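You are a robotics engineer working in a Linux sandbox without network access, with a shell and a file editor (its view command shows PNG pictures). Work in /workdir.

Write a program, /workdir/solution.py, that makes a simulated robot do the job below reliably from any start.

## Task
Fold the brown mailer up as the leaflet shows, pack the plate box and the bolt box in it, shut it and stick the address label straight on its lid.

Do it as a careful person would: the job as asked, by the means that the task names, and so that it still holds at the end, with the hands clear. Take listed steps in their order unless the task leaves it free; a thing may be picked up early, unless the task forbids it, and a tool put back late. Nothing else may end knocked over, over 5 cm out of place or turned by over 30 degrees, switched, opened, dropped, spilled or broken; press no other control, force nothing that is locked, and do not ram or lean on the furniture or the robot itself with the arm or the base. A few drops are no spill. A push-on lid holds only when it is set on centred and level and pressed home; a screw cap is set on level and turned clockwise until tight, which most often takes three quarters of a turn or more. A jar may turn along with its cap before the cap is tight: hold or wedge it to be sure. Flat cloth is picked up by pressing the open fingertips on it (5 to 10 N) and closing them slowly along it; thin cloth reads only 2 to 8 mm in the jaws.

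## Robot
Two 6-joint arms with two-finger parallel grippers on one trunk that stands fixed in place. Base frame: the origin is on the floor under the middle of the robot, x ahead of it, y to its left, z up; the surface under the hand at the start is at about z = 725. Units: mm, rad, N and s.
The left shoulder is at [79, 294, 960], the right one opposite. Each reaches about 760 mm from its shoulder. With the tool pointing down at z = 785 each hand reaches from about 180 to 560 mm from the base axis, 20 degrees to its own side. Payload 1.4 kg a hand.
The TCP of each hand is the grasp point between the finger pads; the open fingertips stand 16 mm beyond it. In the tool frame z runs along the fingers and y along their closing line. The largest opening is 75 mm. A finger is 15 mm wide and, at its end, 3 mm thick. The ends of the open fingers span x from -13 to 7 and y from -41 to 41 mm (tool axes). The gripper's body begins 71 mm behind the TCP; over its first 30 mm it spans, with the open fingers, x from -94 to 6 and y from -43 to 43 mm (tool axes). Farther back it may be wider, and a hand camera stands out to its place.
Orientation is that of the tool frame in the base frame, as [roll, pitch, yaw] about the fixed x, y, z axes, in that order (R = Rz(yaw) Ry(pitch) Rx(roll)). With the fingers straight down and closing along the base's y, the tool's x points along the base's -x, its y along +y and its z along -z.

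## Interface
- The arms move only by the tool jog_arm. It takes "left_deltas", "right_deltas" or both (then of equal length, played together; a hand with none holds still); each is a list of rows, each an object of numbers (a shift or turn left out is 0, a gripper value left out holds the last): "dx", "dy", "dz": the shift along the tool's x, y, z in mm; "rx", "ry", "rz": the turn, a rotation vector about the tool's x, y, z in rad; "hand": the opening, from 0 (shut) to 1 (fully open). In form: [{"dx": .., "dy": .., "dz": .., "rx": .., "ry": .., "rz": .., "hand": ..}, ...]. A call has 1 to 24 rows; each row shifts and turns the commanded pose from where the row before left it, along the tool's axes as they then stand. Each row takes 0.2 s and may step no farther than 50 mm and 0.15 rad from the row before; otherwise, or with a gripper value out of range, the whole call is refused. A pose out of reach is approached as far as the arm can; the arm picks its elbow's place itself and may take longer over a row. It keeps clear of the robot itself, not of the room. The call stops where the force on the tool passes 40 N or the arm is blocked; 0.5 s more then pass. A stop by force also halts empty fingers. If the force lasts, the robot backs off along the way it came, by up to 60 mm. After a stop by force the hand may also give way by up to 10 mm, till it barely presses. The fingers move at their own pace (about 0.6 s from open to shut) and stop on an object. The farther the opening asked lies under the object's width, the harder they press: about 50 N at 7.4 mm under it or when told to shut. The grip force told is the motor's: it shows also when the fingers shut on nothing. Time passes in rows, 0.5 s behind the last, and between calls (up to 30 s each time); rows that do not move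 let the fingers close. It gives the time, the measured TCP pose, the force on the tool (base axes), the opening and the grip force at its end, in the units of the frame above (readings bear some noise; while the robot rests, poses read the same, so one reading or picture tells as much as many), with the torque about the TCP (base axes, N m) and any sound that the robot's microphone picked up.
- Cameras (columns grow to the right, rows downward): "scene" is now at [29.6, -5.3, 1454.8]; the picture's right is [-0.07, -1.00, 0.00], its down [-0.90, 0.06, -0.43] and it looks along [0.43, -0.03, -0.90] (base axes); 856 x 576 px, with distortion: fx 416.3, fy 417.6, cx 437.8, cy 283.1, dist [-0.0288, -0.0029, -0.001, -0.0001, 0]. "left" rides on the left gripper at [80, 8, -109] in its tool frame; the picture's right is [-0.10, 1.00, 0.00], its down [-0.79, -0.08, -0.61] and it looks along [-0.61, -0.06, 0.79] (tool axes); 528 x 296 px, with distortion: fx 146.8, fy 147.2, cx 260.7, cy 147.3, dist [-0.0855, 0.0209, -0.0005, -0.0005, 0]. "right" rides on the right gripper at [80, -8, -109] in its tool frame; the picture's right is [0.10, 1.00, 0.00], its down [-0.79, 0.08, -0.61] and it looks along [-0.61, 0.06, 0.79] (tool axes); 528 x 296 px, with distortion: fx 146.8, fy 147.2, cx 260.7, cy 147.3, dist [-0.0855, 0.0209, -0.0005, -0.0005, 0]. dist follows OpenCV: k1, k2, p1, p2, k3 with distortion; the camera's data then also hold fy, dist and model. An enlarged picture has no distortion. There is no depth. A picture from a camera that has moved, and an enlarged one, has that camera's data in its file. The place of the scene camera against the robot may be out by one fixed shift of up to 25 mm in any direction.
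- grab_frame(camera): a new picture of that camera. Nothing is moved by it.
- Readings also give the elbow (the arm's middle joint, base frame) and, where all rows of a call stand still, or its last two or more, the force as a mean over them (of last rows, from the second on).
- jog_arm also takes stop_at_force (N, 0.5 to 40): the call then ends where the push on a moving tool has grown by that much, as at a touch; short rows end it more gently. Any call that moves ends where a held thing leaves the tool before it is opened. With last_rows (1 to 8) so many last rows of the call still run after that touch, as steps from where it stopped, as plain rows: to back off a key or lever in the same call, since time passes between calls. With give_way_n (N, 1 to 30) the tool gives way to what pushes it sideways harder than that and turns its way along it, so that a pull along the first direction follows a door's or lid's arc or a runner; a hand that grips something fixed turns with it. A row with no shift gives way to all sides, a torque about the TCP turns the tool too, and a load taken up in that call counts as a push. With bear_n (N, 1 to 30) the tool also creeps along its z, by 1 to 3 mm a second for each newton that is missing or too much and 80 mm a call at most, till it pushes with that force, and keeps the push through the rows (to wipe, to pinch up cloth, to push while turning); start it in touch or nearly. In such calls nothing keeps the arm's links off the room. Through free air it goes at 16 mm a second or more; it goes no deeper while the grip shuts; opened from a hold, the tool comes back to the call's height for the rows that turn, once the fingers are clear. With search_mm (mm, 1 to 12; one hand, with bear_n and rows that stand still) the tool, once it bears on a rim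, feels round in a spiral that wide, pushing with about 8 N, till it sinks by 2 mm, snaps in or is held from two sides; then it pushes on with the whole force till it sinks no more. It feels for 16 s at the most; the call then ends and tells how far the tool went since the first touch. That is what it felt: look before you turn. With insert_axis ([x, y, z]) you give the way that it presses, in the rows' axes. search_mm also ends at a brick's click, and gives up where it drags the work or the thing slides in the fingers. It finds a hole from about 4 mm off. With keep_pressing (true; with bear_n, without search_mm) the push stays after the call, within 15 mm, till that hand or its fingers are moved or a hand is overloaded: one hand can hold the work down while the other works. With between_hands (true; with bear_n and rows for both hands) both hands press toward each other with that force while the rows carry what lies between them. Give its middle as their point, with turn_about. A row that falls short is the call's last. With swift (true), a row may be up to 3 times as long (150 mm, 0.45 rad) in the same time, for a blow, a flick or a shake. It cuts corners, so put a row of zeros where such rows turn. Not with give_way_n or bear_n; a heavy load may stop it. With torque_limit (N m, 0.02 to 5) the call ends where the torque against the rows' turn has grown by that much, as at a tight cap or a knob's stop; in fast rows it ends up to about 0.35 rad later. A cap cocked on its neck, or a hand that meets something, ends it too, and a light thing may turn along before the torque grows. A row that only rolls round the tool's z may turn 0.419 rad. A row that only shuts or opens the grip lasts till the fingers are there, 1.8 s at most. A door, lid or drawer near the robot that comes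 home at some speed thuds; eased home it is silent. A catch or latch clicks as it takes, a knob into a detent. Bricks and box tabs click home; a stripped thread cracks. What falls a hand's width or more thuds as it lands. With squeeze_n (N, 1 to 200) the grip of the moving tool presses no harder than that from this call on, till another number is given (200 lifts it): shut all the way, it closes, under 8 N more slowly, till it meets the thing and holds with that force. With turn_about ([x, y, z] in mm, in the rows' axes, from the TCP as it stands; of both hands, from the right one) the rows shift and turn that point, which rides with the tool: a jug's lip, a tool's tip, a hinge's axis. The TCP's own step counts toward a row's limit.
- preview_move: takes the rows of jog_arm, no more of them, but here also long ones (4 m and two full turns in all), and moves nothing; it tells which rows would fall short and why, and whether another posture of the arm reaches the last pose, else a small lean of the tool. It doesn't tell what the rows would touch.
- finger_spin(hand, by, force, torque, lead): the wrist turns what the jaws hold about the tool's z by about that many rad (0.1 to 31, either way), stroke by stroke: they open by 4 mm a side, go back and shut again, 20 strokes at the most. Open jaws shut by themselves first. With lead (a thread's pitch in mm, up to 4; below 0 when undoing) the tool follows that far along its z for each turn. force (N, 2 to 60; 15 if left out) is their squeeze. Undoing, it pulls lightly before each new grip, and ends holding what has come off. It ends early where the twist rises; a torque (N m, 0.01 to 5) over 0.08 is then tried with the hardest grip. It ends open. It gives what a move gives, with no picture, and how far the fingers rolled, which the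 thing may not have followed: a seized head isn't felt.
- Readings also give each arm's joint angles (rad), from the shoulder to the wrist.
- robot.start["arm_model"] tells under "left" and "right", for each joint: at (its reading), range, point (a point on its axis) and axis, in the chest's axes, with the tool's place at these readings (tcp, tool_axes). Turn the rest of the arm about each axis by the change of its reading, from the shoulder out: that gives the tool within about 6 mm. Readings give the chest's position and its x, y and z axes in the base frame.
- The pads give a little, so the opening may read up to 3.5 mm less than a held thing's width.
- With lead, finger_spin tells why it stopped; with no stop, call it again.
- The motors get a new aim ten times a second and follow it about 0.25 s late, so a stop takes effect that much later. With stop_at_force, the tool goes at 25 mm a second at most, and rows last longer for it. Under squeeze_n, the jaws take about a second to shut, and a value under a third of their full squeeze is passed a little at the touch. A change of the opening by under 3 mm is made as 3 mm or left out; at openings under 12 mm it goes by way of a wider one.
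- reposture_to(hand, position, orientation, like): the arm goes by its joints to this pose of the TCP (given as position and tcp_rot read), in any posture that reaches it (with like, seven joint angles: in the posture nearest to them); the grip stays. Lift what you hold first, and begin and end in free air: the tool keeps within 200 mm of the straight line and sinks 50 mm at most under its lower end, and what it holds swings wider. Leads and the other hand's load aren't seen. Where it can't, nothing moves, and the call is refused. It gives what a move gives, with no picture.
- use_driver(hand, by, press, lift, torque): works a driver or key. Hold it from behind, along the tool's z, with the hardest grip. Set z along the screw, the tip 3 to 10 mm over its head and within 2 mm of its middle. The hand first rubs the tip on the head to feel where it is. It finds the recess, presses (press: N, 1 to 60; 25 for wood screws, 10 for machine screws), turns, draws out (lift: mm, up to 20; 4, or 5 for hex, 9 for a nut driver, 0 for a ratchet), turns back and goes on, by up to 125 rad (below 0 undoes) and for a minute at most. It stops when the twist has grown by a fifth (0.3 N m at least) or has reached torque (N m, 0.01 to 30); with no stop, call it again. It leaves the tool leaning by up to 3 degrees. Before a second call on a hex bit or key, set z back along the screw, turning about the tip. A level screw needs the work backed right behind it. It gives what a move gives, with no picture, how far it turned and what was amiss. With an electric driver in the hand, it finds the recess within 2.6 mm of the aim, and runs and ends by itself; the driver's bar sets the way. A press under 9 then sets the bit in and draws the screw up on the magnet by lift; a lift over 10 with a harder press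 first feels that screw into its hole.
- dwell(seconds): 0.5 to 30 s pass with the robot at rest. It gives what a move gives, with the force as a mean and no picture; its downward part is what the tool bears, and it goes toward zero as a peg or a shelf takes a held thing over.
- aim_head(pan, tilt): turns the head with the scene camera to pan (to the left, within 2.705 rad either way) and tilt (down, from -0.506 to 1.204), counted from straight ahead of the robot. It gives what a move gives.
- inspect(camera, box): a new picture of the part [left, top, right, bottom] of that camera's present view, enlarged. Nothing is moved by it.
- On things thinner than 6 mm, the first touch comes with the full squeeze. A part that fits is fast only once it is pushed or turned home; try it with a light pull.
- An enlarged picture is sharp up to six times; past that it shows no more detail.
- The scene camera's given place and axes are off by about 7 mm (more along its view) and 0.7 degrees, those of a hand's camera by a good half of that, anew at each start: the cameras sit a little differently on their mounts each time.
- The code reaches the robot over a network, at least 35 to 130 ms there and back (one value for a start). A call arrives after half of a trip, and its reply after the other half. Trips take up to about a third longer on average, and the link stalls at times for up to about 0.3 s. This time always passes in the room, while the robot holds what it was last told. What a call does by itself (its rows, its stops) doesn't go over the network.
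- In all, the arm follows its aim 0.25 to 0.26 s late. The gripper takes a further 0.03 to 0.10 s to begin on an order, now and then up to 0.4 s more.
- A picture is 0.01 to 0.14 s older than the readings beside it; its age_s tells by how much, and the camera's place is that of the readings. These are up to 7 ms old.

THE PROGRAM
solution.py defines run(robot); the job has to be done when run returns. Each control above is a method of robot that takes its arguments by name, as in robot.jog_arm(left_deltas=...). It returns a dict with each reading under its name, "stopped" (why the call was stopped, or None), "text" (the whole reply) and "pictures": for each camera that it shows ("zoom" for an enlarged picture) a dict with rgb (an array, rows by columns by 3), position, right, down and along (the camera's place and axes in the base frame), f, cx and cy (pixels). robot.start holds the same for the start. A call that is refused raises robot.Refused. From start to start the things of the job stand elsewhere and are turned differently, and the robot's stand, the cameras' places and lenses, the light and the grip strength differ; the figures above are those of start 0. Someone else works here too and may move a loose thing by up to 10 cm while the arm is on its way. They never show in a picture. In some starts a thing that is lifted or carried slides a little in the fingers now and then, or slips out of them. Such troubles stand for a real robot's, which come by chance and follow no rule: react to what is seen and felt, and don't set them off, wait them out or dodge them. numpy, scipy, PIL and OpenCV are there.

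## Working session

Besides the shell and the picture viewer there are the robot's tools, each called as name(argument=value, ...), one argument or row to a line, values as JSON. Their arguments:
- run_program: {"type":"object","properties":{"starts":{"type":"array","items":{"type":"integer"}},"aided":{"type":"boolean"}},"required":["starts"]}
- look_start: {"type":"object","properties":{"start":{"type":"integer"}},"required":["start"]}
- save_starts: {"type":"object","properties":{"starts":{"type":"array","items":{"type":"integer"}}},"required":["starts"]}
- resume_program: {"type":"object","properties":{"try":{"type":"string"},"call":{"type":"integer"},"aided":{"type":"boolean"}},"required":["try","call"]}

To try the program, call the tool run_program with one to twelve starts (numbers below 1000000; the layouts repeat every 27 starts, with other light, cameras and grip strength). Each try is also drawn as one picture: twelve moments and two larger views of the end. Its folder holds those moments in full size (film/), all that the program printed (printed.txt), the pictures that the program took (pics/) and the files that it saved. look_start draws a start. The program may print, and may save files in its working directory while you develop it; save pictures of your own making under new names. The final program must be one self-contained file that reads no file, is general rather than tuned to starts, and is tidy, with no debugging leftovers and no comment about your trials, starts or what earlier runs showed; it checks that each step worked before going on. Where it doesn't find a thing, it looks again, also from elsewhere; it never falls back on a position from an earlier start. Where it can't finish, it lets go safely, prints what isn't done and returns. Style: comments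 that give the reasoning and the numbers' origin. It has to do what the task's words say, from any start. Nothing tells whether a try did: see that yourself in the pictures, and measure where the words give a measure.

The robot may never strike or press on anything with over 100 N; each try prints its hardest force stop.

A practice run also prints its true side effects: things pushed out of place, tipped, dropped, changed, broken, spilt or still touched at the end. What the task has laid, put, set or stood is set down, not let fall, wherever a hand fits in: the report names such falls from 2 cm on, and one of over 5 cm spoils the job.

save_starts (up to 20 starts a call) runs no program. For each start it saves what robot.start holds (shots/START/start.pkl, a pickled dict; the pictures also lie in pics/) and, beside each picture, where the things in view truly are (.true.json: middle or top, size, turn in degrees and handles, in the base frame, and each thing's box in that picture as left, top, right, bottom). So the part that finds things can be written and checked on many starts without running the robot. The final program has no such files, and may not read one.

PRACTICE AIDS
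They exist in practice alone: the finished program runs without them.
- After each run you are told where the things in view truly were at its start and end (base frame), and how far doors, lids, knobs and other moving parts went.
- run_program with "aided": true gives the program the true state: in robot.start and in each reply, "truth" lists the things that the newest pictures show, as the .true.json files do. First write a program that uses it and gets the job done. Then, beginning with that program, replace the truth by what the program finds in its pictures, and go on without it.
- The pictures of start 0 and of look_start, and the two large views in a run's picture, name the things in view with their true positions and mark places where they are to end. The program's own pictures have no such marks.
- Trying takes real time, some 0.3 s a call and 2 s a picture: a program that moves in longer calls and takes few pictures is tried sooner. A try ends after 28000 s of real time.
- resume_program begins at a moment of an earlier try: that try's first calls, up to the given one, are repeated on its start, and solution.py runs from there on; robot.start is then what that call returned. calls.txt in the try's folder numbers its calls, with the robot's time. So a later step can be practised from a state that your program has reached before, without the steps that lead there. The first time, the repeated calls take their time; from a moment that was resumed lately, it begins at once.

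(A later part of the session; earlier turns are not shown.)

```bash
cd /workdir && grep -n "==" runs/137_start65/verbose.txt | tail -22; X=' let_go| stand ' W=200 ./V 137_start65 '== 18[0-9][0-9]s' 90
```

```text
653:== 1101s front wall stand
680:== 1152s front wall stand RETRY
707:== 1202s back wall stand
866:== 1505s left side wall locked
868:== 1505s left back ear folded i
889:== 1550s left front ear folded 
904:== 1580s back wall has sunk
916:== 1596s front wall has sunk
928:== 1616s front wall has sunk RETRY
942:== 1645s left side roll
1025:== 1796s right side wall locked
1055:== 1839s right back ear folded 
1070:== 1868s right front ear folded
1085:== 1898s right side roll
1108:== 1932s right side wall locked RETRY
1109:== 1932s right side roll
1137:== 1976s right side wall locked RETRY
1138:== 1976s right side roll
1166:== 2020s right side wall locked RETRY
1167:== 2020s right side roll
1195:== 2064s right side wall locked RETRY
1196:== 2064s right side roll
== 1839s right back ear folded 
 pusher cost 101 180/39/-114 180/39/-114 180/39/-114 180/39/-114 160/39/-118 140/39/-122 140/39/-122 131/52/-120 115/52/-119 115/52/-96 115/52/-96 115/52/-96 98/52/-82 98/52/-82
1844 push_flap l e[-6 -1 -0] F[-1 -1 14] w9/34 r e[1 -0 2] F[-1 -1 -0] w0/36 
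1846 track l e[-6 -0 -0] F[-1 -1 14] w9/34 r e[1 2 -2] F[0 2 0] w0/36 | Rbe=25
1848 track l e[-5 -0 -0] F[-2 -0 12] w9/34 r e[-0 2 -1] F[1 1 -0] w0/36 | Rbe=66
1850 track l e[-5 -0 -1] F[-1 -2 13] w9/34 r e[0 3 4] F[3 0 2] w0/36 | Rbe=106
1852 track l e[-5 -1 -1] F[-1 -1 12] w9/34 r e[-1 1 2] F[1 -1 1] w0/36 | Rbe=146
1852 track l e[-5 -1 -1] F[-2 -2 15] w9/34 r e[-2 -0 3] F[2 -2 1] w0/36 | Rbe=158
1865 push_flap l e[-6 -0 -1] F[-3 -0 14] w9/34 r e[-1 -1 -3] F[0 -0 -1] w0/36 | Rbe=92
 look share 0.84 moved [-0 -0] -0.1
 true/seen Rbe=92/90 | err [-5 -1] 0.4
== 1868s right front ear folded
 pusher cost 120 180/39/25 160/39/27 160/39/27 164/52/14 164/52/-16 164/52/-47 164/52/-47 164/52/-47 164/52/-47 164/52/-47 164/52/-47 164/52/-70 164/52/-70 180/52/-54
1874 push_flap l e[-6 -0 -1] F[-1 -2 12] w9/34 r e[1 -2 1] F[1 -1 1] w0/36 
1876 track l e[-5 -0 -1] F[-0 -2 14] w9/34 r e[-3 -2 2] F[0 -2 1] w0/37 | Rfe=23
1878 track l e[-5 -0 -1] F[-1 -2 13] w9/34 r e[1 -3 1] F[1 -1 1] w0/37 | Rfe=65
1880 track l e[-5 0 -0] F[-1 -1 14] w9/34 r e[1 -2 1] F[1 -0 1] w0/36 | Rfe=108
1881 track l e[-6 0 -0] F[-2 -2 14] w9/33 r e[2 -3 -1] F[1 0 1] w0/36 | Rfe=146
1882 track l e[-6 0 -0] F[-2 -1 13] w9/34 r e[1 -2 0] F[1 -2 1] w0/37 | Rfe=163
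1895 push_flap l e[-6 -0 -0] F[-2 -1 14] w9/34 r e[-1 2 -1] F[-1 -0 -2] w0/36 | Rfe=95
 look share 0.84 moved [0 1] 0.2
 true/seen | err [-5 -0] 0.6
== 1898s right side roll
 arranged [424 22] -104 worth [26]
 look share 0.85 moved [0 -0] 0.0
 true/seen | err [-5 -1] 0.6
1907 roll_side l e[-6 0 -1] F[0 -0 13] w9/34 r e[13 -1 -7] F[4 -0 1] w0/37 | Rinner=10 Rtop=-2
1910 track l e[-5 0 -0] F[-3 -1 13] w9/34 r e[-8 1 7] F[-0 -0 -1] w0/36 | Rinner=13
1911 track l e[-5 0 -0] F[-2 0 13] w9/34 r e[-6 -2 6] F[0 -1 1] w37/0 
1912 track l e[-5 0 -0] F[-2 -0 14] w9/34 r e[-1 -7 -1] F[1 -0 -0] w74/0 
1914 track l e[-5 0 -0] F[-2 0 14] w9/34 r e[ 4 -13 -15] F[-0 1 -1] w74/0 
1915 track l e[-5 -0 -0] F[0 -1 13] w9/34 r e[12 -14 -20] F[0 1 0] w74/0 
 BLOCKED the right side wall is not locked: the finger is held back
1916 recover r e[0 0 -0] F[-1 1 -0] w74/0 
1919 recover l e[-3 4 5] F[-1 1 0] w9/34 
1922 recover r e[1 -1 -2] F[0 1 -1] w74/0 | Ltop=90
1924 recover l e[-0 -2 -3] F[-0 0 0] w23/0 
 look share 0.83 moved [0 -0] 0.0
 true/seen Rfe=95/100 | err [-5 -1] 0.6
== 1932s right side wall locked RETRY
== 1932s right side roll
 arranged [424 21] -104 worth [26]
 approach 0.75
1945 hold_wall l e[0 1 3] F[-1 0 1] w32/0 
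1947 hold_wall l e[0 1 2] F[-0 -0 1] w9/34 | Linner=91
1950 hold_wall l e[2 -4 -4] F[0 1 10] w9/33 
 look share 0.83 moved [-0 -0] 0.0
 true/seen | err [-5 -1] 0.6
1953 roll_side l e[1 -4 -5] F[1 -0 11] w9/33 r e[1 -1 1] F[-0 -1 1] w0/41 
1955 track l e[3 -4 -5] F[-0 -2 12] w9/33 r e[-7 0 7] F[0 -0 -1] w0/42 
1956 track l e[3 -4 -5] F[0 -0 13] w9/33 r e[-6 -3 6] F[1 -3 0] w37/0 
1958 track l e[3 -4 -5] F[1 -1 11] w9/33 r e[-1 -7 -1] F[2 -2 1] w75/0 
1959 track l e[4 -4 -5] F[-1 -2 11] w9/33 r e[ 5 -13 -15] F[0 1 -2] w75/0 
 BLOCKED the right side wall is not locked: the finger is held back
1960 recover r e[0 -0 -0] F[-1 -0 0] w75/0 
1963 recover l e[-2 4 5] F[0 2 0] w9/33 
1967 recover r e[2 -1 -3] F[0 -1 -1] w75/0 
1969 recover l e[-1 -2 -4] F[1 0 -0] w23/0 
 look share 0.83 moved [-0 -0] -0.1
 true/seen | err [-5 -1] 0.5
== 1976s right side wall locked RETRY
== 1976s right side roll
 arranged [423 21] -104 worth [26]
 approach 0.79
1989 hold_wall l e[0 1 3] F[1 -1 0] w32/0 
1992 hold_wall l e[1 0 2] F[-0 -0 1] w9/33 
1995 hold_wall l e[1 -4 -5] F[1 1 12] w9/34 
 look share 0.82 moved [-0 -0] 0.1
 true/seen | err [-5 -1] 0.6
1997 roll_side l e[2 -4 -4] F[0 2 12] w9/33 r e[1 -2 1] F[1 -0 1] w0/41 
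2000 track l e[3 -4 -5] F[-1 1 11] w9/33 r e[-8 0 7] F[-0 1 1] w0/42 
2001 track l e[3 -4 -4] F[-0 -1 13] w9/33 r e[-6 -3 5] F[1 -0 -1] w37/0 
2002 track l e[3 -4 -4] F[-1 -2 11] w9/33 r e[-1 -7 0] F[1 -1 -0] w75/0 
2004 track l e[3 -4 -4] F[-1 -0 13] w9/33 r e[ 5 -14 -14] F[1 0 -0] w75/0 
 BLOCKED the right side wall is not locked: the finger is held back
2005 recover r e[0 0 -0] F[-1 1 -0] w75/0 
2008 recover l e[-2 3 5] F[-1 0 1] w9/33 
2011 recover r e[2 -1 -2] F[-0 0 -1] w75/0 | Ltop=87
2013 recover l e[-1 -3 -4] F[0 0 -1] w23/0 
 look share 0.84 moved [0 -1] -0.3
 true/seen | err [-5 -0] 0.3
== 2020s right side wall locked RETRY
== 2020s right side roll
 arranged [422 22] -105 worth [26]
 approach 0.79
2033 hold_wall l e[1 1 3] F[-0 0 2] w32/0 
2036 hold_wall l e[1 1 3] F[-1 -1 0] w9/33 | Linner=93
2039 hold_wall l e[1 -3 -5] F[1 3 11] w9/33 
 look share 0.83 moved [0 0] 0.0
 true/seen | err [-5 -1] 0.4
```

```bash
cd /workdir && cat devlayer.py | head -150; grep -n "Rinner\|Rtop\|Router" runs/137_start65/verbose.txt | cut -c1-220; grep calibrated runs/137_start65/verbose.txt
```

```text
# ================= development layer =================
import os, sys, json, pickle, time
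sys.path.insert(0, '/workdir')
import dev
from dev import log
np.set_printoptions(precision=0, suppress=True, linewidth=200)
Job.dry = 'DRY' in os.environ
TRUTH = {}
SHORT = {'front wall': 'front', 'back wall': 'back', 'outer wall': 'outer', 'wall top': 'top', 'inner wall': 'inner', 'lid wing': 'wing', 'tuck flap': 'tuck'}
def pname(n):
    n = n.replace('brown mailer ', '')
    for a, b in SHORT.items(): n = n.replace(a, b)
    return n
def sname(n): return pname(n).replace('left ', 'L').replace('right ', 'R').replace('front ear', 'fe').replace('back ear', 'be')
class Counted:
    def __init__(s, robot): s._r = robot; s.n = 0; s.start = robot.start; s.Refused = robot.Refused; s.take(robot.start)
    def take(s, r):
        for t in r.get('truth') or []: TRUTH[t['name']] = t
        if r.get('truth'): LAST[0] = r['truth']
        if 'zoom' in (r.get('pictures') or {}): PICS[0] = r['pictures']['zoom']
    def __getattr__(s, k):
        f = getattr(s._r, k)
        def g(*a, **kw):
            r = f(*a, **kw); s.n += 1; s.take(r); return r
        return g
VERB = [0]; SEEN = {}
def vlog(*a):
    with open('verbose.txt', 'a') as f: print(re.sub(r' +', ' ', ' '.join(map(str, a)).replace('. ', ' ').replace('.]', ']').replace('[ ', '[')), file=f)
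def log(*a): dev.log(*a); vlog(*a)
def moved():
    out = [f"{sname(n)}={t['now']:.0f}" for n, t in sorted(TRUTH.items()) if 'now' in t and abs(t['now'] - SEEN.get(n, 0)) > 1.5 and not SEEN.update({n: t['now']})]
    t = TRUTH.get('brown mailer')
    if t:
        v = np.r_[t['centre'], 2 * t['yaw']]
        if np.abs(v - SEEN.get('m', 0)).max() > 2.5: SEEN['m'] = v; out.append(f"M{np.array(t['centre'])}{t['yaw']:.0f}")
    return '| ' + ' '.join(out) if out else ''
_jog = Rig.call
def jog(s, control, **kw):
    _jog(s, control, **kw); r = s.reading
    if control != 'jog_arm' and 'click' not in r['text']: return
    extra = [l for l in r['text'].split('\n') if l and not l.startswith(('left_', 'right_', 'chest', 'time', 'head', 'left joints', 'right joints'))]
    extra = [e for e in extra if not e.startswith('stops so far')]
    if extra: log(f"{r['time_s']:.0f}s", *[e[:200] for e in extra])
    if r.get('stopped') and 'held thing' not in r['stopped']:
        vlog('   STOP', *[f"{h[0]} F{s.force(h)} T{np.array(r[h + '_wrist_torque']) * 10} q{np.degrees(r[h + '_joint angles'])} m{s.margin(h, *s.pose(h)):.2f}" for h in HANDS], str({k: v for k, v in kw.items() if 'deltas' not in k}))
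Rig.call = jog
_go = Rig.go
def go(s, paths, **kw):
    ln = sys._getframe(1); ln = ln.f_back if ln.f_code.co_name in ('play', 'touch', 'press') else ln
    where = f"{ln.f_code.co_name}:{ln.f_lineno}"
    if Job.dry:
        for h, path in paths.items():
            path = path if isinstance(path, list) else [path]
            m = s.margin(h, *stack(path)).min()
            cm = [s.arms[h].command(a) for a in path]
            mc = s.margin(h, np.array([c[0] for c in cm]), np.array([c[1] for c in cm])).min()
            g = min(gap(arm_balls(s.arms[h], *c, a.opening or 0), arm_balls(s.arms[OTHER[h]], *s.commanded[OTHER[h]], s.opening(OTHER[h]))) for a, c in zip(path, cm)) if h == list(paths)[0] else 99
            if min(m, mc) < 0.08 or g < 15: log('WARN', where, h, f'margin {m:.2f} cmd {mc:.2f} gap {g:.0f}')
    if Job.dry and JOB.mailer is not None and ln.f_code.co_name != 'travel':
        for h, path in paths.items():
            if h == JOB.holding: continue
            path = path if isinstance(path, list) else [path]
            for a in path:
                c, r = s.balls(h, a, a.opening if a.opening is not None else s.opening(h)); far = np.linalg.norm(c - a.point, axis=1) > 50
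                for n, cloud in JOB.things.items():
                    d = (cKDTree(cloud).query(c)[0] - r).min()
                    if d < 10: log('NEAR', where, h, n, f'{d:.0f}', JOB.mailer.local(a.point))
                for n in PANELS:
                    d = (cKDTree(JOB.mailer(card_points(JOB.angles, [n]))).query(c[far])[0] - r[far]).min()
                    if d < 6: log('NEAR', where, h, n, f'{d:.0f}', JOB.mailer.local(a.point))
    _go(s, paths, **kw)
    if not Job.dry and JOB.mailer is not None:
        vlog(f"{s.reading['time_s']:.0f}s {where}", *[f"{h[0]} e{JOB.mailer.R.T @ (s.tip(h, s.aims[h].at) - s.aims[h].point)} F{JOB.mailer.R.T @ s.force(h)} w{s.opening(h):.0f}/{s.reading[h + '_gripper_force']:.0f}" + (f" lag{s.commanded[h][0] - s.read(h)[0]}{np.degrees(rotvec(s.commanded[h][1] @ s.read(h)[1].T))} q{np.degrees(s.reading[h + '_joint angles'])}" if VERB[0] > 1 else '') for h in HANDS if h in paths or h == JOB.holding], moved())
Rig.go = go
def note(s, *t): log('  ', *t)
Job.note = note
STRIP = []; DEC = [0]; ONLY = ['']
def addstrip(rgb, tag):
    im = cv2.resize(np.ascontiguousarray(rgb[:, :, ::-1]), (480, 323), interpolation=cv2.INTER_AREA)
    im = (255 * (im / 255.) ** 0.7).astype('uint8'); cv2.putText(im, f'{len(STRIP)} {tag}', (5, 22), 0, 0.7, (0, 255, 255), 2); STRIP.append(im)
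    k = (len(STRIP) - 1) // 12 * 12; L = STRIP[k:]; L = L + [im * 0] * (-len(L) % 4)
    cv2.imwrite(f'strip{k // 12}.jpg', np.vstack([np.hstack(L[i:i + 4]) for i in range(0, len(L), 4)]))
def snap(s, tag='', at=(0, 0, 50), half=120, cam='scene', box=None):
    if s.dry: return
    if cam == 'scene':
        if not hasattr(s, '_scene'): s._scene = s.robot.grab_frame(camera='scene')['pictures']['scene']
        u, v = dev.project(s._scene, s.mailer(*at))[0]; hv = half * 576 / 856
        u = np.clip(u, half, 856 - half); v = np.clip(v, hv, 575 - hv); box = [u - half, v - hv, u + half, v + hv]
    r = s.robot.inspect(camera=cam, box=[int(b) for b in box]) if box is not None else s.robot.grab_frame(camera=cam)
    addstrip(r['pictures']['zoom' if box is not None else cam]['rgb'], tag); tr = r.get('truth') or []
    log(f"SNAP {len(STRIP) - 1} {s.rig.reading['time_s']:.0f}s {tag}:", *sorted(f"{sname(t['name'])}={t['now']:.{DEC[0]}f}" for t in tr if 'now' in t and abs(t['now']) > 1.5 and re.search(ONLY[0], t['name'])),
        *[f"| {t['centre']} yaw {t['yaw']:.0f} tilt {t['tilt']}" for t in tr if t['name'] == 'brown mailer'],
        *[f"| {t['name'][:5]} {Frame(TRUTH['brown mailer']['centre'], TRUTH['brown mailer']['yaw']).local(t['centre'])} {wrap(2 * (t['yaw'] - TRUTH['brown mailer']['yaw'])) / 2:.1f} t{t.get('tilt')}" for t in tr if t['name'] in WATCH])
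WATCH = []
Job.snap = snap
def block(centre, yaw, size):
    g = np.meshgrid(*[np.linspace(-a / 2, a / 2, int(a / 12) + 2) for a in size])
    return Frame(centre, yaw)(np.stack(g, -1).reshape(-1, 3))
def true_look(s, fresh=True):
    if s.dry and s.mailer is not None: return
    if fresh and not s.dry: s.robot.grab_frame(camera='scene')
    t = TRUTH['brown mailer']; s.mailer = Frame([*t['centre'][:2], 725.], t['yaw'])
    for k in ('plate box', 'bolt box'):
        if k in TRUTH: t = TRUTH[k]; s.things[k] = block(t['centre'], t['yaw'], t['size'])
    if 'address label' in TRUTH and 'feeder' not in s.things:
        t = TRUTH['address label']; f = Frame([*t['centre'][:2], 762], t['yaw'])
        s.things['feeder'] = np.vstack([block(f(0, 46, 0), f.yaw, (120, 118, 75)), block(f(0, 0, 38), f.yaw, (90, 75, 1))])
    for n, t in TRUTH.items():
        if 'now' in t: s.angles[pname(n)] = t['now']
def shift(job, hand, spot, goal, n=8):
    a = job.mailer
    job.slide(hand, spot, [Frame(a.origin + (goal.origin - a.origin) * t, a.yaw + wrap(goal.yaw - a.yaw) * t) for t in np.linspace(0, 1, n)[1:]])
def begin(robot, state=None):
    global JOB
    robot = Counted(robot); robot.start = dict(robot.start)
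    if 'arm_model' not in robot.start: robot.start['arm_model'] = pickle.load(open('/workdir/shots/0/start.pkl', 'rb'))['arm_model']
    if 'scene' not in robot.start.get('pictures', {}) or 'left' not in robot.start['pictures']: robot.start['pictures'] = pickle.load(open('/workdir/shots/0/start.pkl', 'rb'))['pictures']
    JOB = job = Job(robot); job.base_calls = 0; job.gauge = None
    if state:
        d = pickle.load(open(state, 'rb'))
        job.rig.commanded = d['cmd']; job.rig.aims = {h: Aim(*a) for h, a in d['aims'].items()}; job.mailer = Frame(*d['mailer']); job.angles = d['angles']; job.things = d['things']; job.blocks = {k: Block(*v) for k, v in d.get('blocks', {}).items()}; job.base_calls = d['n']; job.holding = d.get('holding'); job.edge = d.get('edge', 0); job.packed = d.get('packed', set()); job.tried = d.get("tried", []); job.locked = d.get('locked', {h for h in HANDS if job.bent(f'{h} outer', f'{h} top', f'{h} inner') > 250})
        for h, e in d.get('errors', {}).items(): job.rig.arms[h].errors = e
        job.scene_error = d.get('scene_error', job.scene_error); job.scene = d.get('scene', job.scene); job.rig.mounts = d.get('mounts', job.rig.mounts); job.gauge = d.get('gauge')
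        for k, v in d['truth'].items(): TRUTH.setdefault(k, v)
        if Job.dry: robot._r.set(d['cmd'], d['open'])
    return job
def mark(job, name, quiet=False):
    n = job.base_calls + job.robot.n
    pickle.dump(dict(cmd=job.rig.commanded, aims={h: (a.point, a.R, a.opening, a.force, a.at) for h, a in job.rig.aims.items()}, mailer=(job.mailer.origin, job.mailer.yaw),
                     angles=job.angles, things=job.things, blocks={k: (b.centre, b.R, b.size) for k, b in job.blocks.items()}, n=n, holding=job.holding, edge=job.edge, packed=job.packed, tried=job.tried, locked=job.locked, errors={h: job.rig.arms[h].errors for h in HANDS}, scene_error=job.scene_error, scene=job.scene, mounts=job.rig.mounts, gauge=job.gauge, truth=TRUTH, open={h: job.rig.opening(h) for h in HANDS}), open(f'{name}_{n}.pkl', 'wb'))
    open('marks.txt', 'a').write(f'{name} {n}\n')
def overlay(job, view, card, tag=''):
    im = np.ascontiguousarray(view.rgb.astype('uint8')); k = 960 / im.shape[1]; im = cv2.resize(im, None, fx=k, fy=k, interpolation=cv2.INTER_CUBIC)
    keep, points, pixels, normals, on = card.rim(view)
    for p, o in zip(pixels, on): cv2.circle(im, tuple(np.round(((p + .5) * k - .5) * 8).astype(int)), 12, (0, 0, 255) if o else (255, 0, 0), -1, cv2.LINE_AA, 3)
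    addstrip(im, tag)
LOOKS = [0]
def shown(job, view, card, doubts):
    T = {pname(t['name']): t['now'] for t in LAST[0] if 'now' in t}
    if SHOW[0] > 1 or (SHOW[0] and doubts): overlay(job, view, card, job.what)
    log('      true/seen', *[f"{sname(n)}={T[n]:.0f}/{card.angles[n]:.0f}{'!' if abs(T[n] - card.angles[n]) > 9 else ''}" for n in sorted(T) if abs(T[n] - job.told.get(n, 0)) > 2.5 or abs(T[n] - card.angles[n]) > 9],
        *[f"| err {card.frame.origin[:2] - t['centre'][:2]} {wrap(card.frame.yaw - t['yaw']):.1f}" for t in LAST[0] if t['name'] == 'brown mailer'])
    job.told = {**job.told, **T}; LOOKS[0] += 1
    pickle.dump(dict(png=cv2.imencode('.png', PICS[0]['rgb'])[1], pic={k: v for k, v in PICS[0].items() if k != 'rgb'}, balls=view.balls, error=job.scene_error, mailer=(job.mailer.origin, job.mailer.yaw),
                     prior=job.angles, doubts=doubts, truth=T, what=job.what, place=[(t['centre'], t['yaw']) for t in LAST[0] if t['name'] == 'brown mailer']), open(f'look{LOOKS[0]:02d}.pkl', 'wb'))
Job.told = {}; Job.what = ''; PICS = [None]
def begun(job, what, count):
    job.what = re.sub('^the | is not| does not', '', what)[:22]
    log(f"== {job.rig.reading['time_s']:.0f}s {job.what}{' RETRY' * bool(count)}")
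130:252s pry:1901 l e[1 -0 -2] F[1 2 18] w62/0 r e[-5 3 3] F[8 -2 22] w58/2 | Rinner=43
131:255s pry:1903 l e[1 -0 -2] F[-1 1 19] w62/0 r e[3 6 2] F[-0 1 10] w75/0 | Rinner=16
140: true/seen Rinner=16/17 | err [-7 -1] 1.0
847:1466s stand:1633 l e[-4 -2 -3] F[1 -2 -1] w3/12 r e[6 -2 -9] F[2 -1 8] w62/0 | Router=-2
848:1470s stand:1633 l e[-4 -2 -3] F[-0 -1 -1] w3/11 r e[5 -4 -6] F[-1 -3 26] w62/0 | Router=-0
850:1472s track:1875 l e[-2 1 0] F[-1 3 -1] w3/12 r e[4 -3 -5] F[0 -2 26] w62/0 | Lwing=24 lid=3 Router=2 M[410 80 730]-89
855:1479s track:1875 l e[-16 9 -1] F[-5 2 3] w3/12 r e[4 -4 -5] F[0 -2 26] w62/0 | Lwing=-8 Rbe=-2 Router=0 M[410 80 727]-89
1091:1907s roll_side:2058 l e[-6 0 -1] F[0 -0 13] w9/34 r e[13 -1 -7] F[4 -0 1] w0/37 | Rinner=10 Rtop=-2
1092:1910s track:1875 l e[-5 0 -0] F[-3 -1 13] w9/34 r e[-8 1 7] F[-0 -0 -1] w0/36 | Rinner=13
1226:SNAP 24 2110s crash: Lbe=90 Lfe=90 Linner=94 Louter=90 Ltop=85 Lwing=12 Rbe=92 Rinner=13 Rwing=-2 | [425.0, 23.0, 726.0] yaw -106 tilt 0 | plate [-428 -90 9] -54.0 t0 | bolt [-399 73 8] 19.0 t0 | addre [97 140 74] -
 calibrated misses [31 13 23 18 23 60 28 39 7 27 20 27 34 30 29 23 26] scene 0.95 [-3 2 -15] [ -8 -6 10 33 -2 0 75 -38 -19 -28 41 27 -1 -3 -2 -2 3 -6 2 -1 -29 -65 -17 -103 10 -2 -132 -0 -2 -0 -22 123 5]
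```

```bash
cd /workdir && cat src/n_place.py; ls runs/137_start65 | tr '\n' ' '; tail -12 runs/137_start65/marks.txt
```

```text
    # ------------------------------------------------------------ holding the card down

    def holder(self, hand, panel, cost, work=(), shapes=()):
        """The best way for `hand` to stand with both fingertips on the rectangle `panel` (mailer frame), and
        its score. It keeps clear of the other hand's aims `work` and of the card as it is and in all `shapes`.
        `cost` rates a spot in mm."""
        rig, (x0, x1, y0, y1), z = self.rig, panel, CARD
        options = []
        for stance, tilt, azimuth in itertools.product((62,), (0, 12, 24, 36), range(0, 360, 30)):
            for camera in (azimuth, azimuth + 180) if tilt else (azimuth,):
                R = pointing(azimuth, tilt, camera)
                dx, dy = np.abs(R[:2, 1]) * stance / 2 + 8
                if x1 - x0 > 2 * dx and y1 - y0 > 2 * dy:
                    options += [Aim((x, y, z), R, stance) for x in np.arange(x0 + dx, x1 - dx, 15)
                                for y in np.linspace(y0 + dy, y1 - dy, 5)]
        price = np.array([0.1 * cost(*a.point[:2]) + 0.35 * np.degrees(np.arccos(-a.R[2, 2])) for a in options])
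        tcp, R = stack(options)
        margin = np.minimum(rig.margin(hand, self.mailer(tcp), self.mailer.R @ R), (self.mailer(tcp)[:, 0] - self.edge - 25) / 100)
        other, work = rig.arms[OTHER[hand]], [a.placed(self.mailer) for a in work] + [rig.aims[OTHER[hand]]]
        poses = [pose for a in work for pose in ((a.tcp, a.R), other.true(*other.command(a)))]
        balls = arm_balls(other, *map(np.array, zip(*poses)), max(a.opening or 0 for a in work))
        worker = cKDTree(balls[0].reshape(-1, 3)), np.tile(balls[1], len(poses))
        cards = np.vstack([card_points({**self.angles, **shape}) for shape in ({}, *shapes)])
        tree = cKDTree(np.vstack([self.mailer(cards[cards[:, 2] > z + 7]), *self.things.values()]))
        best = -1e9, None, 0, 0
        for i in sorted(np.flatnonzero(margin > 0.15), key=lambda i: price[i]):
            if 30 - price[i] < best[0]:
                break
            aim = options[i].placed(self.mailer)
            centres, radii = rig.balls(hand, aim, aim.opening)
            pressed = rig.arms[hand].command(aim.moved(0, force=-26 * UP))
            if rig.margin(hand, *pressed) < 0.08:
                continue
            distance, nearest = worker[0].query([centres, arm_balls(rig.arms[hand], *pressed, aim.opening)[0]], 12)
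            between = ((distance - worker[1][nearest]).min((0, 2)) - radii).min() - 3
            free = (tree.query([centres, centres + 25 * UP])[0] - radii).min() - 5
            score = min(between, 40) / 2 + 5 * min(between - 10, 0) + min(free, 20) / 2 + 5 * min(free - 7, 0) - price[i]
            if score > best[0]:
                best = score, options[i], free, between
        if best[1]:
            self.note(f"holder {hand} free {best[2]:.0f} apart {best[3]:.0f} at {best[1].point} z {best[1].R[:, 2] * 10} x {best[1].R[:, 0] * 10}")
        return best[:2]

    def hold(self, hand, *wishes, force=26):
        """Holds the card down; the wishes are those of `holder`."""
        stand = self.holder(hand, *wishes)[1]
        if stand is None:
            raise Blocked("no place to hold the card down")
        self.stand(hand, stand, force)

    def stand(self, hand, aim, force):
        self.approach(hand, aim.moved(25 * UP))
        self.rig.press(hand, aim.placed(self.mailer), force)
        self.holding = hand

    def let_go(self, hand, rise=30):
        aim, self.holding = self.rig.aims[hand], None if self.holding == hand else self.holding
        self.rig.go({hand: [aim.moved(0), aim.moved(rise * UP)]}, step=15)

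    # ------------------------------------------------------------ placing the mailer

    def space(self, frames):
        """How far (mm) the card would be from other things and from the robot's trunk, and its base from
        the table's edge, at each frame."""
        outline = frames(card_points(self.angles)[::5, None])
        distance = np.minimum(self.obstacles(card=False).query(outline, distance_upper_bound=60)[0], outline[..., 0] - 110).min(0)
        corners = frames(np.array(list(itertools.product(BASE[:2], BASE[2:], [0])))[:, None])
        return np.minimum(np.minimum(distance, 60), corners[..., 0].min(0) - self.edge + 15)

    def rate(self, frames, work):
        """The room (mm; 100 for a radian from the arms' limits) that `work` would have with the mailer at each frame."""
        rig, card, room = self.rig, cKDTree(card_points(self.angles)), self.space(frames) + 5
        # To brush a box that is yet to be packed does no harm, so the boxes count as 6 mm lower.
        things = cKDTree(np.vstack([cloud - 6 * UP * ("box" in name) for name, cloud in self.things.items()]))
        for hand in HANDS:
            arm = rig.arms[hand]
            if hand not in work and not self.locked:
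                # It will have to hold the base down, which it can to 620 mm from its first joint.
                room = np.minimum(room, (620 - np.linalg.norm((frames(50 * SIDE[hand], 0, 0) - arm.foot)[:, :2], axis=1)) / 2)
            for step in work.get(hand, ()):
                live = np.flatnonzero(room > -15)
                aim = step.placed(frames[live])
                centres, radii = arm_balls(arm, aim.tcp, aim.R, step.opening)
                rooms = [room[live], 100 * rig.margin(hand, aim.tcp, aim.R), 100 * rig.margin(hand, *arm.command(aim)) + 4,
                         (things.query(centres, distance_upper_bound=80)[0] - radii).min(1),
                         (card.query(frames[live].local(np.swapaxes(centres[:, -LINKS:], 0, 1)), distance_upper_bound=80)[0].T - radii[-LINKS:]).min(1) + 10]
                if step.tcp[2] < 25 and step.force[2] < -5:
                    rooms.append(aim.tcp[:, 0] - self.edge - 25)
                room[live] = np.min(rooms, 0)
        return room

    def worth(self, frames, work):
        """The room for `work`, where more than 20 mm add little and less than 10 count threefold."""
        return np.interp(self.rate(frames, work), (-100, 10, 20, 35), (-320, 10, 20, 26))

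    def best_place(self, work):
        """The best frame for `work` that is not needlessly far away: its score, its worth and the frame."""
        def rated(*axes):
            x, y, yaw = np.reshape(np.meshgrid(*axes, indexing="ij"), (3, -1))
            places = Frame(np.c_[x, y, 0 * x + self.table], yaw)
            way = 0.03 * np.linalg.norm(places.origin - self.mailer.origin, axis=1) + 0.08 * np.abs(wrap(yaw - self.mailer.yaw))
            return places, self.worth(places, together(work, self.handle())), way
        grid = range(340, 520, 15), range(-180, 350, 20), range(-130, -45, 8)
        places, worth, way = rated(*grid)
        # Places beyond a narrow pass between other things are second best, those cut off a last resort.
        space, detour = self.space(places), 0
        for width, price in ((8, 12), (2, 45)):
            regions = ndimage.label((space > width).reshape([*map(len, grid)]), np.ones((3, 3, 3)))[0].ravel()
            detour = detour + price * (regions != regions[np.where(space > width, way, np.inf).argmin()])
        best = (worth - way - detour).argmax()
        steps = np.linspace(-1, 1, 7)
        places, worth, way = rated(places.origin[best, 0] + 15 * steps, places.origin[best, 1] + 20 * steps, places.yaw[best] + 8 * steps)
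        return (worth - way).max() - detour[best], worth[(worth - way).argmax()], places[(worth - way).argmax()]

    def arrange(self, *works):
        """Moves the mailer, if need be, to where one of the `works` has room, and gives that work's number."""
        goal = None
        self.sight([name for name in SIZES if name in self.things])
        for count in range(12):
            here = np.array([self.worth(self.mailer[None], work)[0] for work in works])
            if here.max() < 14 and goal is None:
                _, best, goal = max(map(self.best_place, works[:6]), key=lambda option: option[0])
            if goal is None or here.max() > min(best - 4, 14) - count:
                break
            self.note(f"arrange from {self.mailer.origin[:2]} {self.mailer.yaw:.0f} worth {here} to {goal.origin[:2]} {goal.yaw:.0f} worth {best:.0f}")
            try:
                (self.drag if self.handle() else self.slide)(self.route(goal))
            except Blocked as reason:
                self.note(f"BLOCKED arrange: {reason}")
                self.recover()
            self.review(place=(10, 4))
        self.note(f"arranged {self.mailer.origin[:2]} {self.mailer.yaw:.0f} worth {here}")
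        if here.max() < -15:
            raise Blocked("there is no room")
        return int(here.argmax())

    def handle(self):
        """The pinch on a wall by which the box can be dragged, as work; none if it has to be slid."""
        if self.holding and self.rig.aims[self.holding].opening < 10:
            return {self.holding: [self.rig.aims[self.holding].placed(self.mailer.inverse())]}
        grips = [(hand, front_grip(hand)) for hand in ("right", "left") if len(self.locked) == 2] + [(hand, side_grip(hand)) for hand in sorted(self.locked)]
        for hand, grip in grips * int(self.bent("lid") < 45):
            if self.room(hand, [grip, grip.moved(55 * UP)], LID) > 3:
                return {hand: [grip]}
        return {}

    def hold_wall(self, hand, grip=None):
        """Lets the hand pinch a wall of the box and press it down."""
        if self.holding == hand and self.rig.aims[hand].opening < 10:
            return
        if self.holding:
            self.release()
            self.look()
        grip = grip or (front_grip if len(self.locked) == 2 else side_grip)(hand)
        self.approach(hand, grip.moved(55 * UP))
        self.play(hand, [grip], step=12)
        self.play(hand, [grip.moved(0, 0)] * 4, squeeze_n=30)
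        if self.rig.opening(hand) < 1 and not self.dry:
            raise Blocked("the wall is not between the fingers")
        # A force at the root of the fingers bends the wrist less than one at their tips.
        self.rig.go({hand: self.rig.here(hand, vec(6, 0, -25)).moved(0, 0, -14 * UP)}, step=8, squeeze_n=200)
        self.holding = hand

    def bent(self, *creases):
        return sum(self.angles.get(name, 0.0) for name in creases)

    def route(self, goal):
        """Frames that lead the mailer to `goal` past the other things. It may turn either way round."""
        start, best = self.mailer, (np.inf,)
        shifts = np.array(list(itertools.product(range(-120, 121, 15), range(-120, 121, 15), [0])), float)
        links = (np.linalg.norm(shifts[:, None] - shifts, axis=-1) / 10) ** 2
        spin = wrap(goal.yaw - start.yaw)
        for angle in [spin] + [spin - 360 * np.sign(spin)] * int(abs(spin) > 90):
            parts = np.linspace(0, 1, int(max(abs(angle) / 10, np.linalg.norm(goal.origin - start.origin) / 25)) + 3)
            stations = [Frame(start.origin + (goal.origin - start.origin) * t + shifts, np.full(len(shifts), start.yaw + angle * t)) for t in parts]
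            costs = [np.maximum(20 - self.space(f), 0) ** 2 + np.maximum(10 - self.rate(f, self.handle()), 0) ** 2 / 3 + 4 for f in stations]
            costs[0] = costs[-1] = np.where(shifts.any(1), np.inf, 0)
            chain, cost = cheapest_chain(costs, links)
            best = min(best, (cost, [f[i] for f, i in zip(stations, chain)]), key=lambda b: b[0])
        self.note(f"route cost {best[0]:.0f} space {min(self.space(f[None])[0] for f in best[1]):.0f}")
        return best[1]

    def footholds(self, hand, stroke):
        """The best ways for a shut fingertip to stand on level card while the mailer goes through the frames
        `stroke`. For each its room (mm), its spot in the mailer's frame, and its aims as one array."""
        rig, poses, spots = self.rig, panel_poses(self.angles), []
        for name, (R, t) in poses.items():
            low, high = SAMPLES[name].min(0) + 22, SAMPLES[name].max(0) - 22
            if abs(R[2, 2]) > cos(4) and (low < high)[:2].all() and "wing" not in name:
                spots += [R @ vec(x, y, 0) + t + CARD / 2 * UP for x in (low[0], high[0]) for y in (low[1], high[1])]
        cards, things, options = card_points(self.angles), self.obstacles(card=False), []
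        ways = [(0, 0), (90, 0), (0, 15), (0, 30)] + [(SIDE[hand] * a, t) for a in (45, 90) for t in (15, 30)]
        # Hands on spots close together have to lean apart.
        for spot, choice in itertools.product(spots, (ways, ways[-1:])):
            raised, best = cKDTree(np.vstack([cards[cards[:, 2] > spot[2] + 7], 999 * UP])), (-np.inf,)
            for (azimuth, tilt), camera in itertools.product(choice, (0, 180)):
                R = pointing(azimuth, tilt, azimuth + camera)
                aim = Aim(stroke(spot), np.tile(R, (len(stroke.yaw), 1, 1)), 0)
                room = min(100 * rig.margin(hand, aim.tcp, aim.R).min(), aim.point[:, 0].min() - self.edge - 15, 25)
                if room - tilt / 6 > max(best[0], 0):
                    pulling = rig.arms[hand].command(aim.moved(0, force=7 * unit(np.gradient(aim.point, axis=0)) - 13 * UP))
                    centres, radii = rig.balls(hand, aim, 0)
                    free = np.minimum(things.query(centres)[0], raised.query(stroke.local(np.swapaxes(centres, 0, 1)))[0].T)
                    room = min(room, (free - radii).min(), 100 * rig.margin(hand, *pulling).min())
                    best = max(best, (room - tilt / 6, spot, aim), key=lambda b: b[0])
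            options += [best] * int(best[0] > 2)
        return options

    def slide(self, frames):
        """Draws the mailer along the first few of `frames` by a fingertip of each hand. One hand alone cannot
        steer it, since the card rubs on the table as far out as its panels reach; it can only bring it nearer."""
        rig = self.rig
        self.release()
        self.park()
        worth = lambda left, right: min(left[0], right[0], 15) + min(np.linalg.norm(left[1] - right[1]), 280) / 8
        between = lambda left, right: gap(rig.balls("left", left[2], 0), rig.balls("right", right[2], 0)).min()
        for count in (7, 5, 3, 2, 4):
            stroke = Frame([f.origin for f in frames[:count]], [f.yaw for f in frames[:count]])
            options = {hand: self.footholds(hand, stroke) for hand in HANDS}
            pairs = sorted(itertools.product(*options.values()), key=lambda p: -worth(*p))
            stands = next((dict(zip(HANDS, p)) for p in pairs[:400] if worth(*p) > 24 and between(*p) > 45), None)
            if stands:
                break
        else:
            singles = [{hand: option} for hand in HANDS for option in options[hand]]
            if not singles:
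                raise Blocked("the mailer is out of reach")
            middle = card_points(self.angles).mean(0)
            stands = min(singles, key=lambda single: sum(np.linalg.norm(spot - middle) for _, spot, _ in single.values()))
        self.note(f"slide {len(stroke.yaw)} of {len(frames)}", *[f"{h} {p[0]:.0f} {p[1][:2]} {p[2].R[0, :, 2] * 10}" for h, p in stands.items()])
        ways = {hand: [Aim(point, aim.R[0], 0) for point in aim.point] for hand, (_, _, aim) in stands.items()}
        for hand, way in ways.items():
            self.approach(hand, way[0].moved(25 * UP).placed(self.mailer.inverse()))
        try:
            self.draw(ways, 13)
        finally:
            self.mailer = min(frames[:count], key=lambda f: sum(np.linalg.norm(f(spot) - rig.tip(hand)) for hand, (_, spot, _) in stands.items()))
        self.park()

    def draw(self, ways, force=11):
        """Stands each hand of {hand: aims} on its first aim, and draws what lies under it along the others."""
        rig, bias, plans = self.rig, {hand: np.zeros(3) for hand in ways}, {}
        heading = lambda way: way / (np.linalg.norm(way) + 2)
        for hand, way in ways.items():
            rig.press(hand, way[0], force)
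            # The joints' play takes up about 8 mm before a fingertip moves.
            plan = [(two.moved(8 * heading(two.point - one.point)), heading(two.point - one.point)) for one, two in zip(way, way[1:])]
            plans[hand] = plan + plan[-1:] * 7

        # The friction on the table, about 0.35, bends the soft arms back by 6 mm a newton. It is fed forward,
        # and what they still lag adds to the pull, up to what the fingertips' own friction can give.
        def pulling(hand, aim):
            pull = 0.35 * force * heading(lag(hand, aim)) + bias[hand]
            return aim.moved(0, force=pull * min(0.62 * force / (np.linalg.norm(pull) + 1e-9), 1) - force * UP)
        lag = lambda hand, aim: (aim.point - rig.tip(hand, aim.at)) * (1 - UP)
        for stage in zip(*plans.values()):
            rig.go({hand: pulling(hand, aim) for hand, (aim, _) in zip(ways, stage)}, step=12)
            for hand, (aim, _) in zip(ways, stage):
                bias[hand] = 0.9 * bias[hand] + 0.15 * lag(hand, aim) * (not self.dry)
            if all(lag(hand, plan[-1][0]) @ plan[-1][1] < 2.5 and step is plan[-1] for step, (hand, plan) in zip(stage, plans.items())):
                break
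        self.note("slid", *[f"miss {lag(h, plans[h][-1][0])} bias {bias[h]}" for h in ways])
        # Bent arms would shoot the load on as they lift.
        rest = {hand: rig.here(hand, way[0].at).moved(0, 0) for hand, way in ways.items()}
        rig.go({hand: [aim.moved(0, force=-force * UP), aim, aim.moved(30 * UP)] for hand, aim in rest.items()}, step=15)

    def drag(self, frames):
        """Moves the box along `frames` by the wall that a hand holds."""
        self.park()
        rig, ((hand, (grip,)),) = self.rig, self.handle().items()
        self.hold_wall(hand, grip)
        held = rig.aims[hand]
        grip = rig.here(hand, held.at).moved(0, held.opening, -3 * UP).placed(self.mailer.inverse())
        rig.go({hand: [grip.placed(frame) for frame in frames]}, step=15, swing=0.06)
        rig.go({hand: rig.aims[hand].moved(0, force=held.force)}, step=8)
        self.mailer = frames[-1]

    # ------------------------------------------------------------ folding

    def play(self, hand, aims, **options):
        """Plays aims given in the mailer's frame. A hand that holds the card down leans against their push."""
        paths = {hand: [a.placed(self.mailer) for a in aims]}
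        if self.holding == OTHER[hand]:
            stand = self.rig.aims[self.holding]
            paths[self.holding] = [stand.moved(0, force=stand.force * UP - 0.7 * a.force * (1 - UP))
                                   for a in paths[hand]]
        self.rig.go(paths, **options)
back_wall_has_sunk_762.pkl back_wall_stand_604.pkl calls.txt film film.png front_wall_has_sunk_770.pkl front_wall_stand_153.pkl front_wall_stand_556.pkl left_back_ear_folded_i_734.pkl left_front_ear_folded__751.pkl left_side_come_off_the_73.pkl left_side_roll_789.pkl left_side_wall_locked_730.pkl log.txt look01.pkl look02.pkl look03.pkl look04.pkl look05.pkl look06.pkl look07.pkl look08.pkl look09.pkl look10.pkl look11.pkl look12.pkl look13.pkl look14.pkl look15.pkl look16.pkl look17.pkl look18.pkl look19.pkl look20.pkl look21.pkl look22.pkl look23.pkl look24.pkl look25.pkl look26.pkl look27.pkl look28.pkl look29.pkl look30.pkl look31.pkl look32.pkl look33.pkl look34.pkl look35.pkl look36.pkl look37.pkl look38.pkl look39.pkl look40.pkl look41.pkl look42.pkl look43.pkl look44.pkl look45.pkl look46.pkl look47.pkl look48.pkl look49.pkl look50.pkl look51.pkl look52.pkl look53.pkl look54.pkl look55.pkl marks.txt pics printed.txt right_back_ear_folded__911.pkl right_front_ear_folded_923.pkl right_side_come_off_th_130.pkl right_side_roll_1001.pkl right_side_roll_1025.pkl right_side_roll_935.pkl right_side_roll_953.pkl right_side_roll_977.pkl right_side_wall_locked_890.pkl solution.py strip0.jpg strip1.jpg strip2.jpg verbose.txt left_front_ear_folded_ 751
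back_wall_has_sunk 762
front_wall_has_sunk 770
left_side_roll 789
right_side_wall_locked 890
right_back_ear_folded_ 911
right_front_ear_folded 923
right_side_roll 935
right_side_roll 953
right_side_roll 977
right_side_roll 1001
right_side_roll 1025
```

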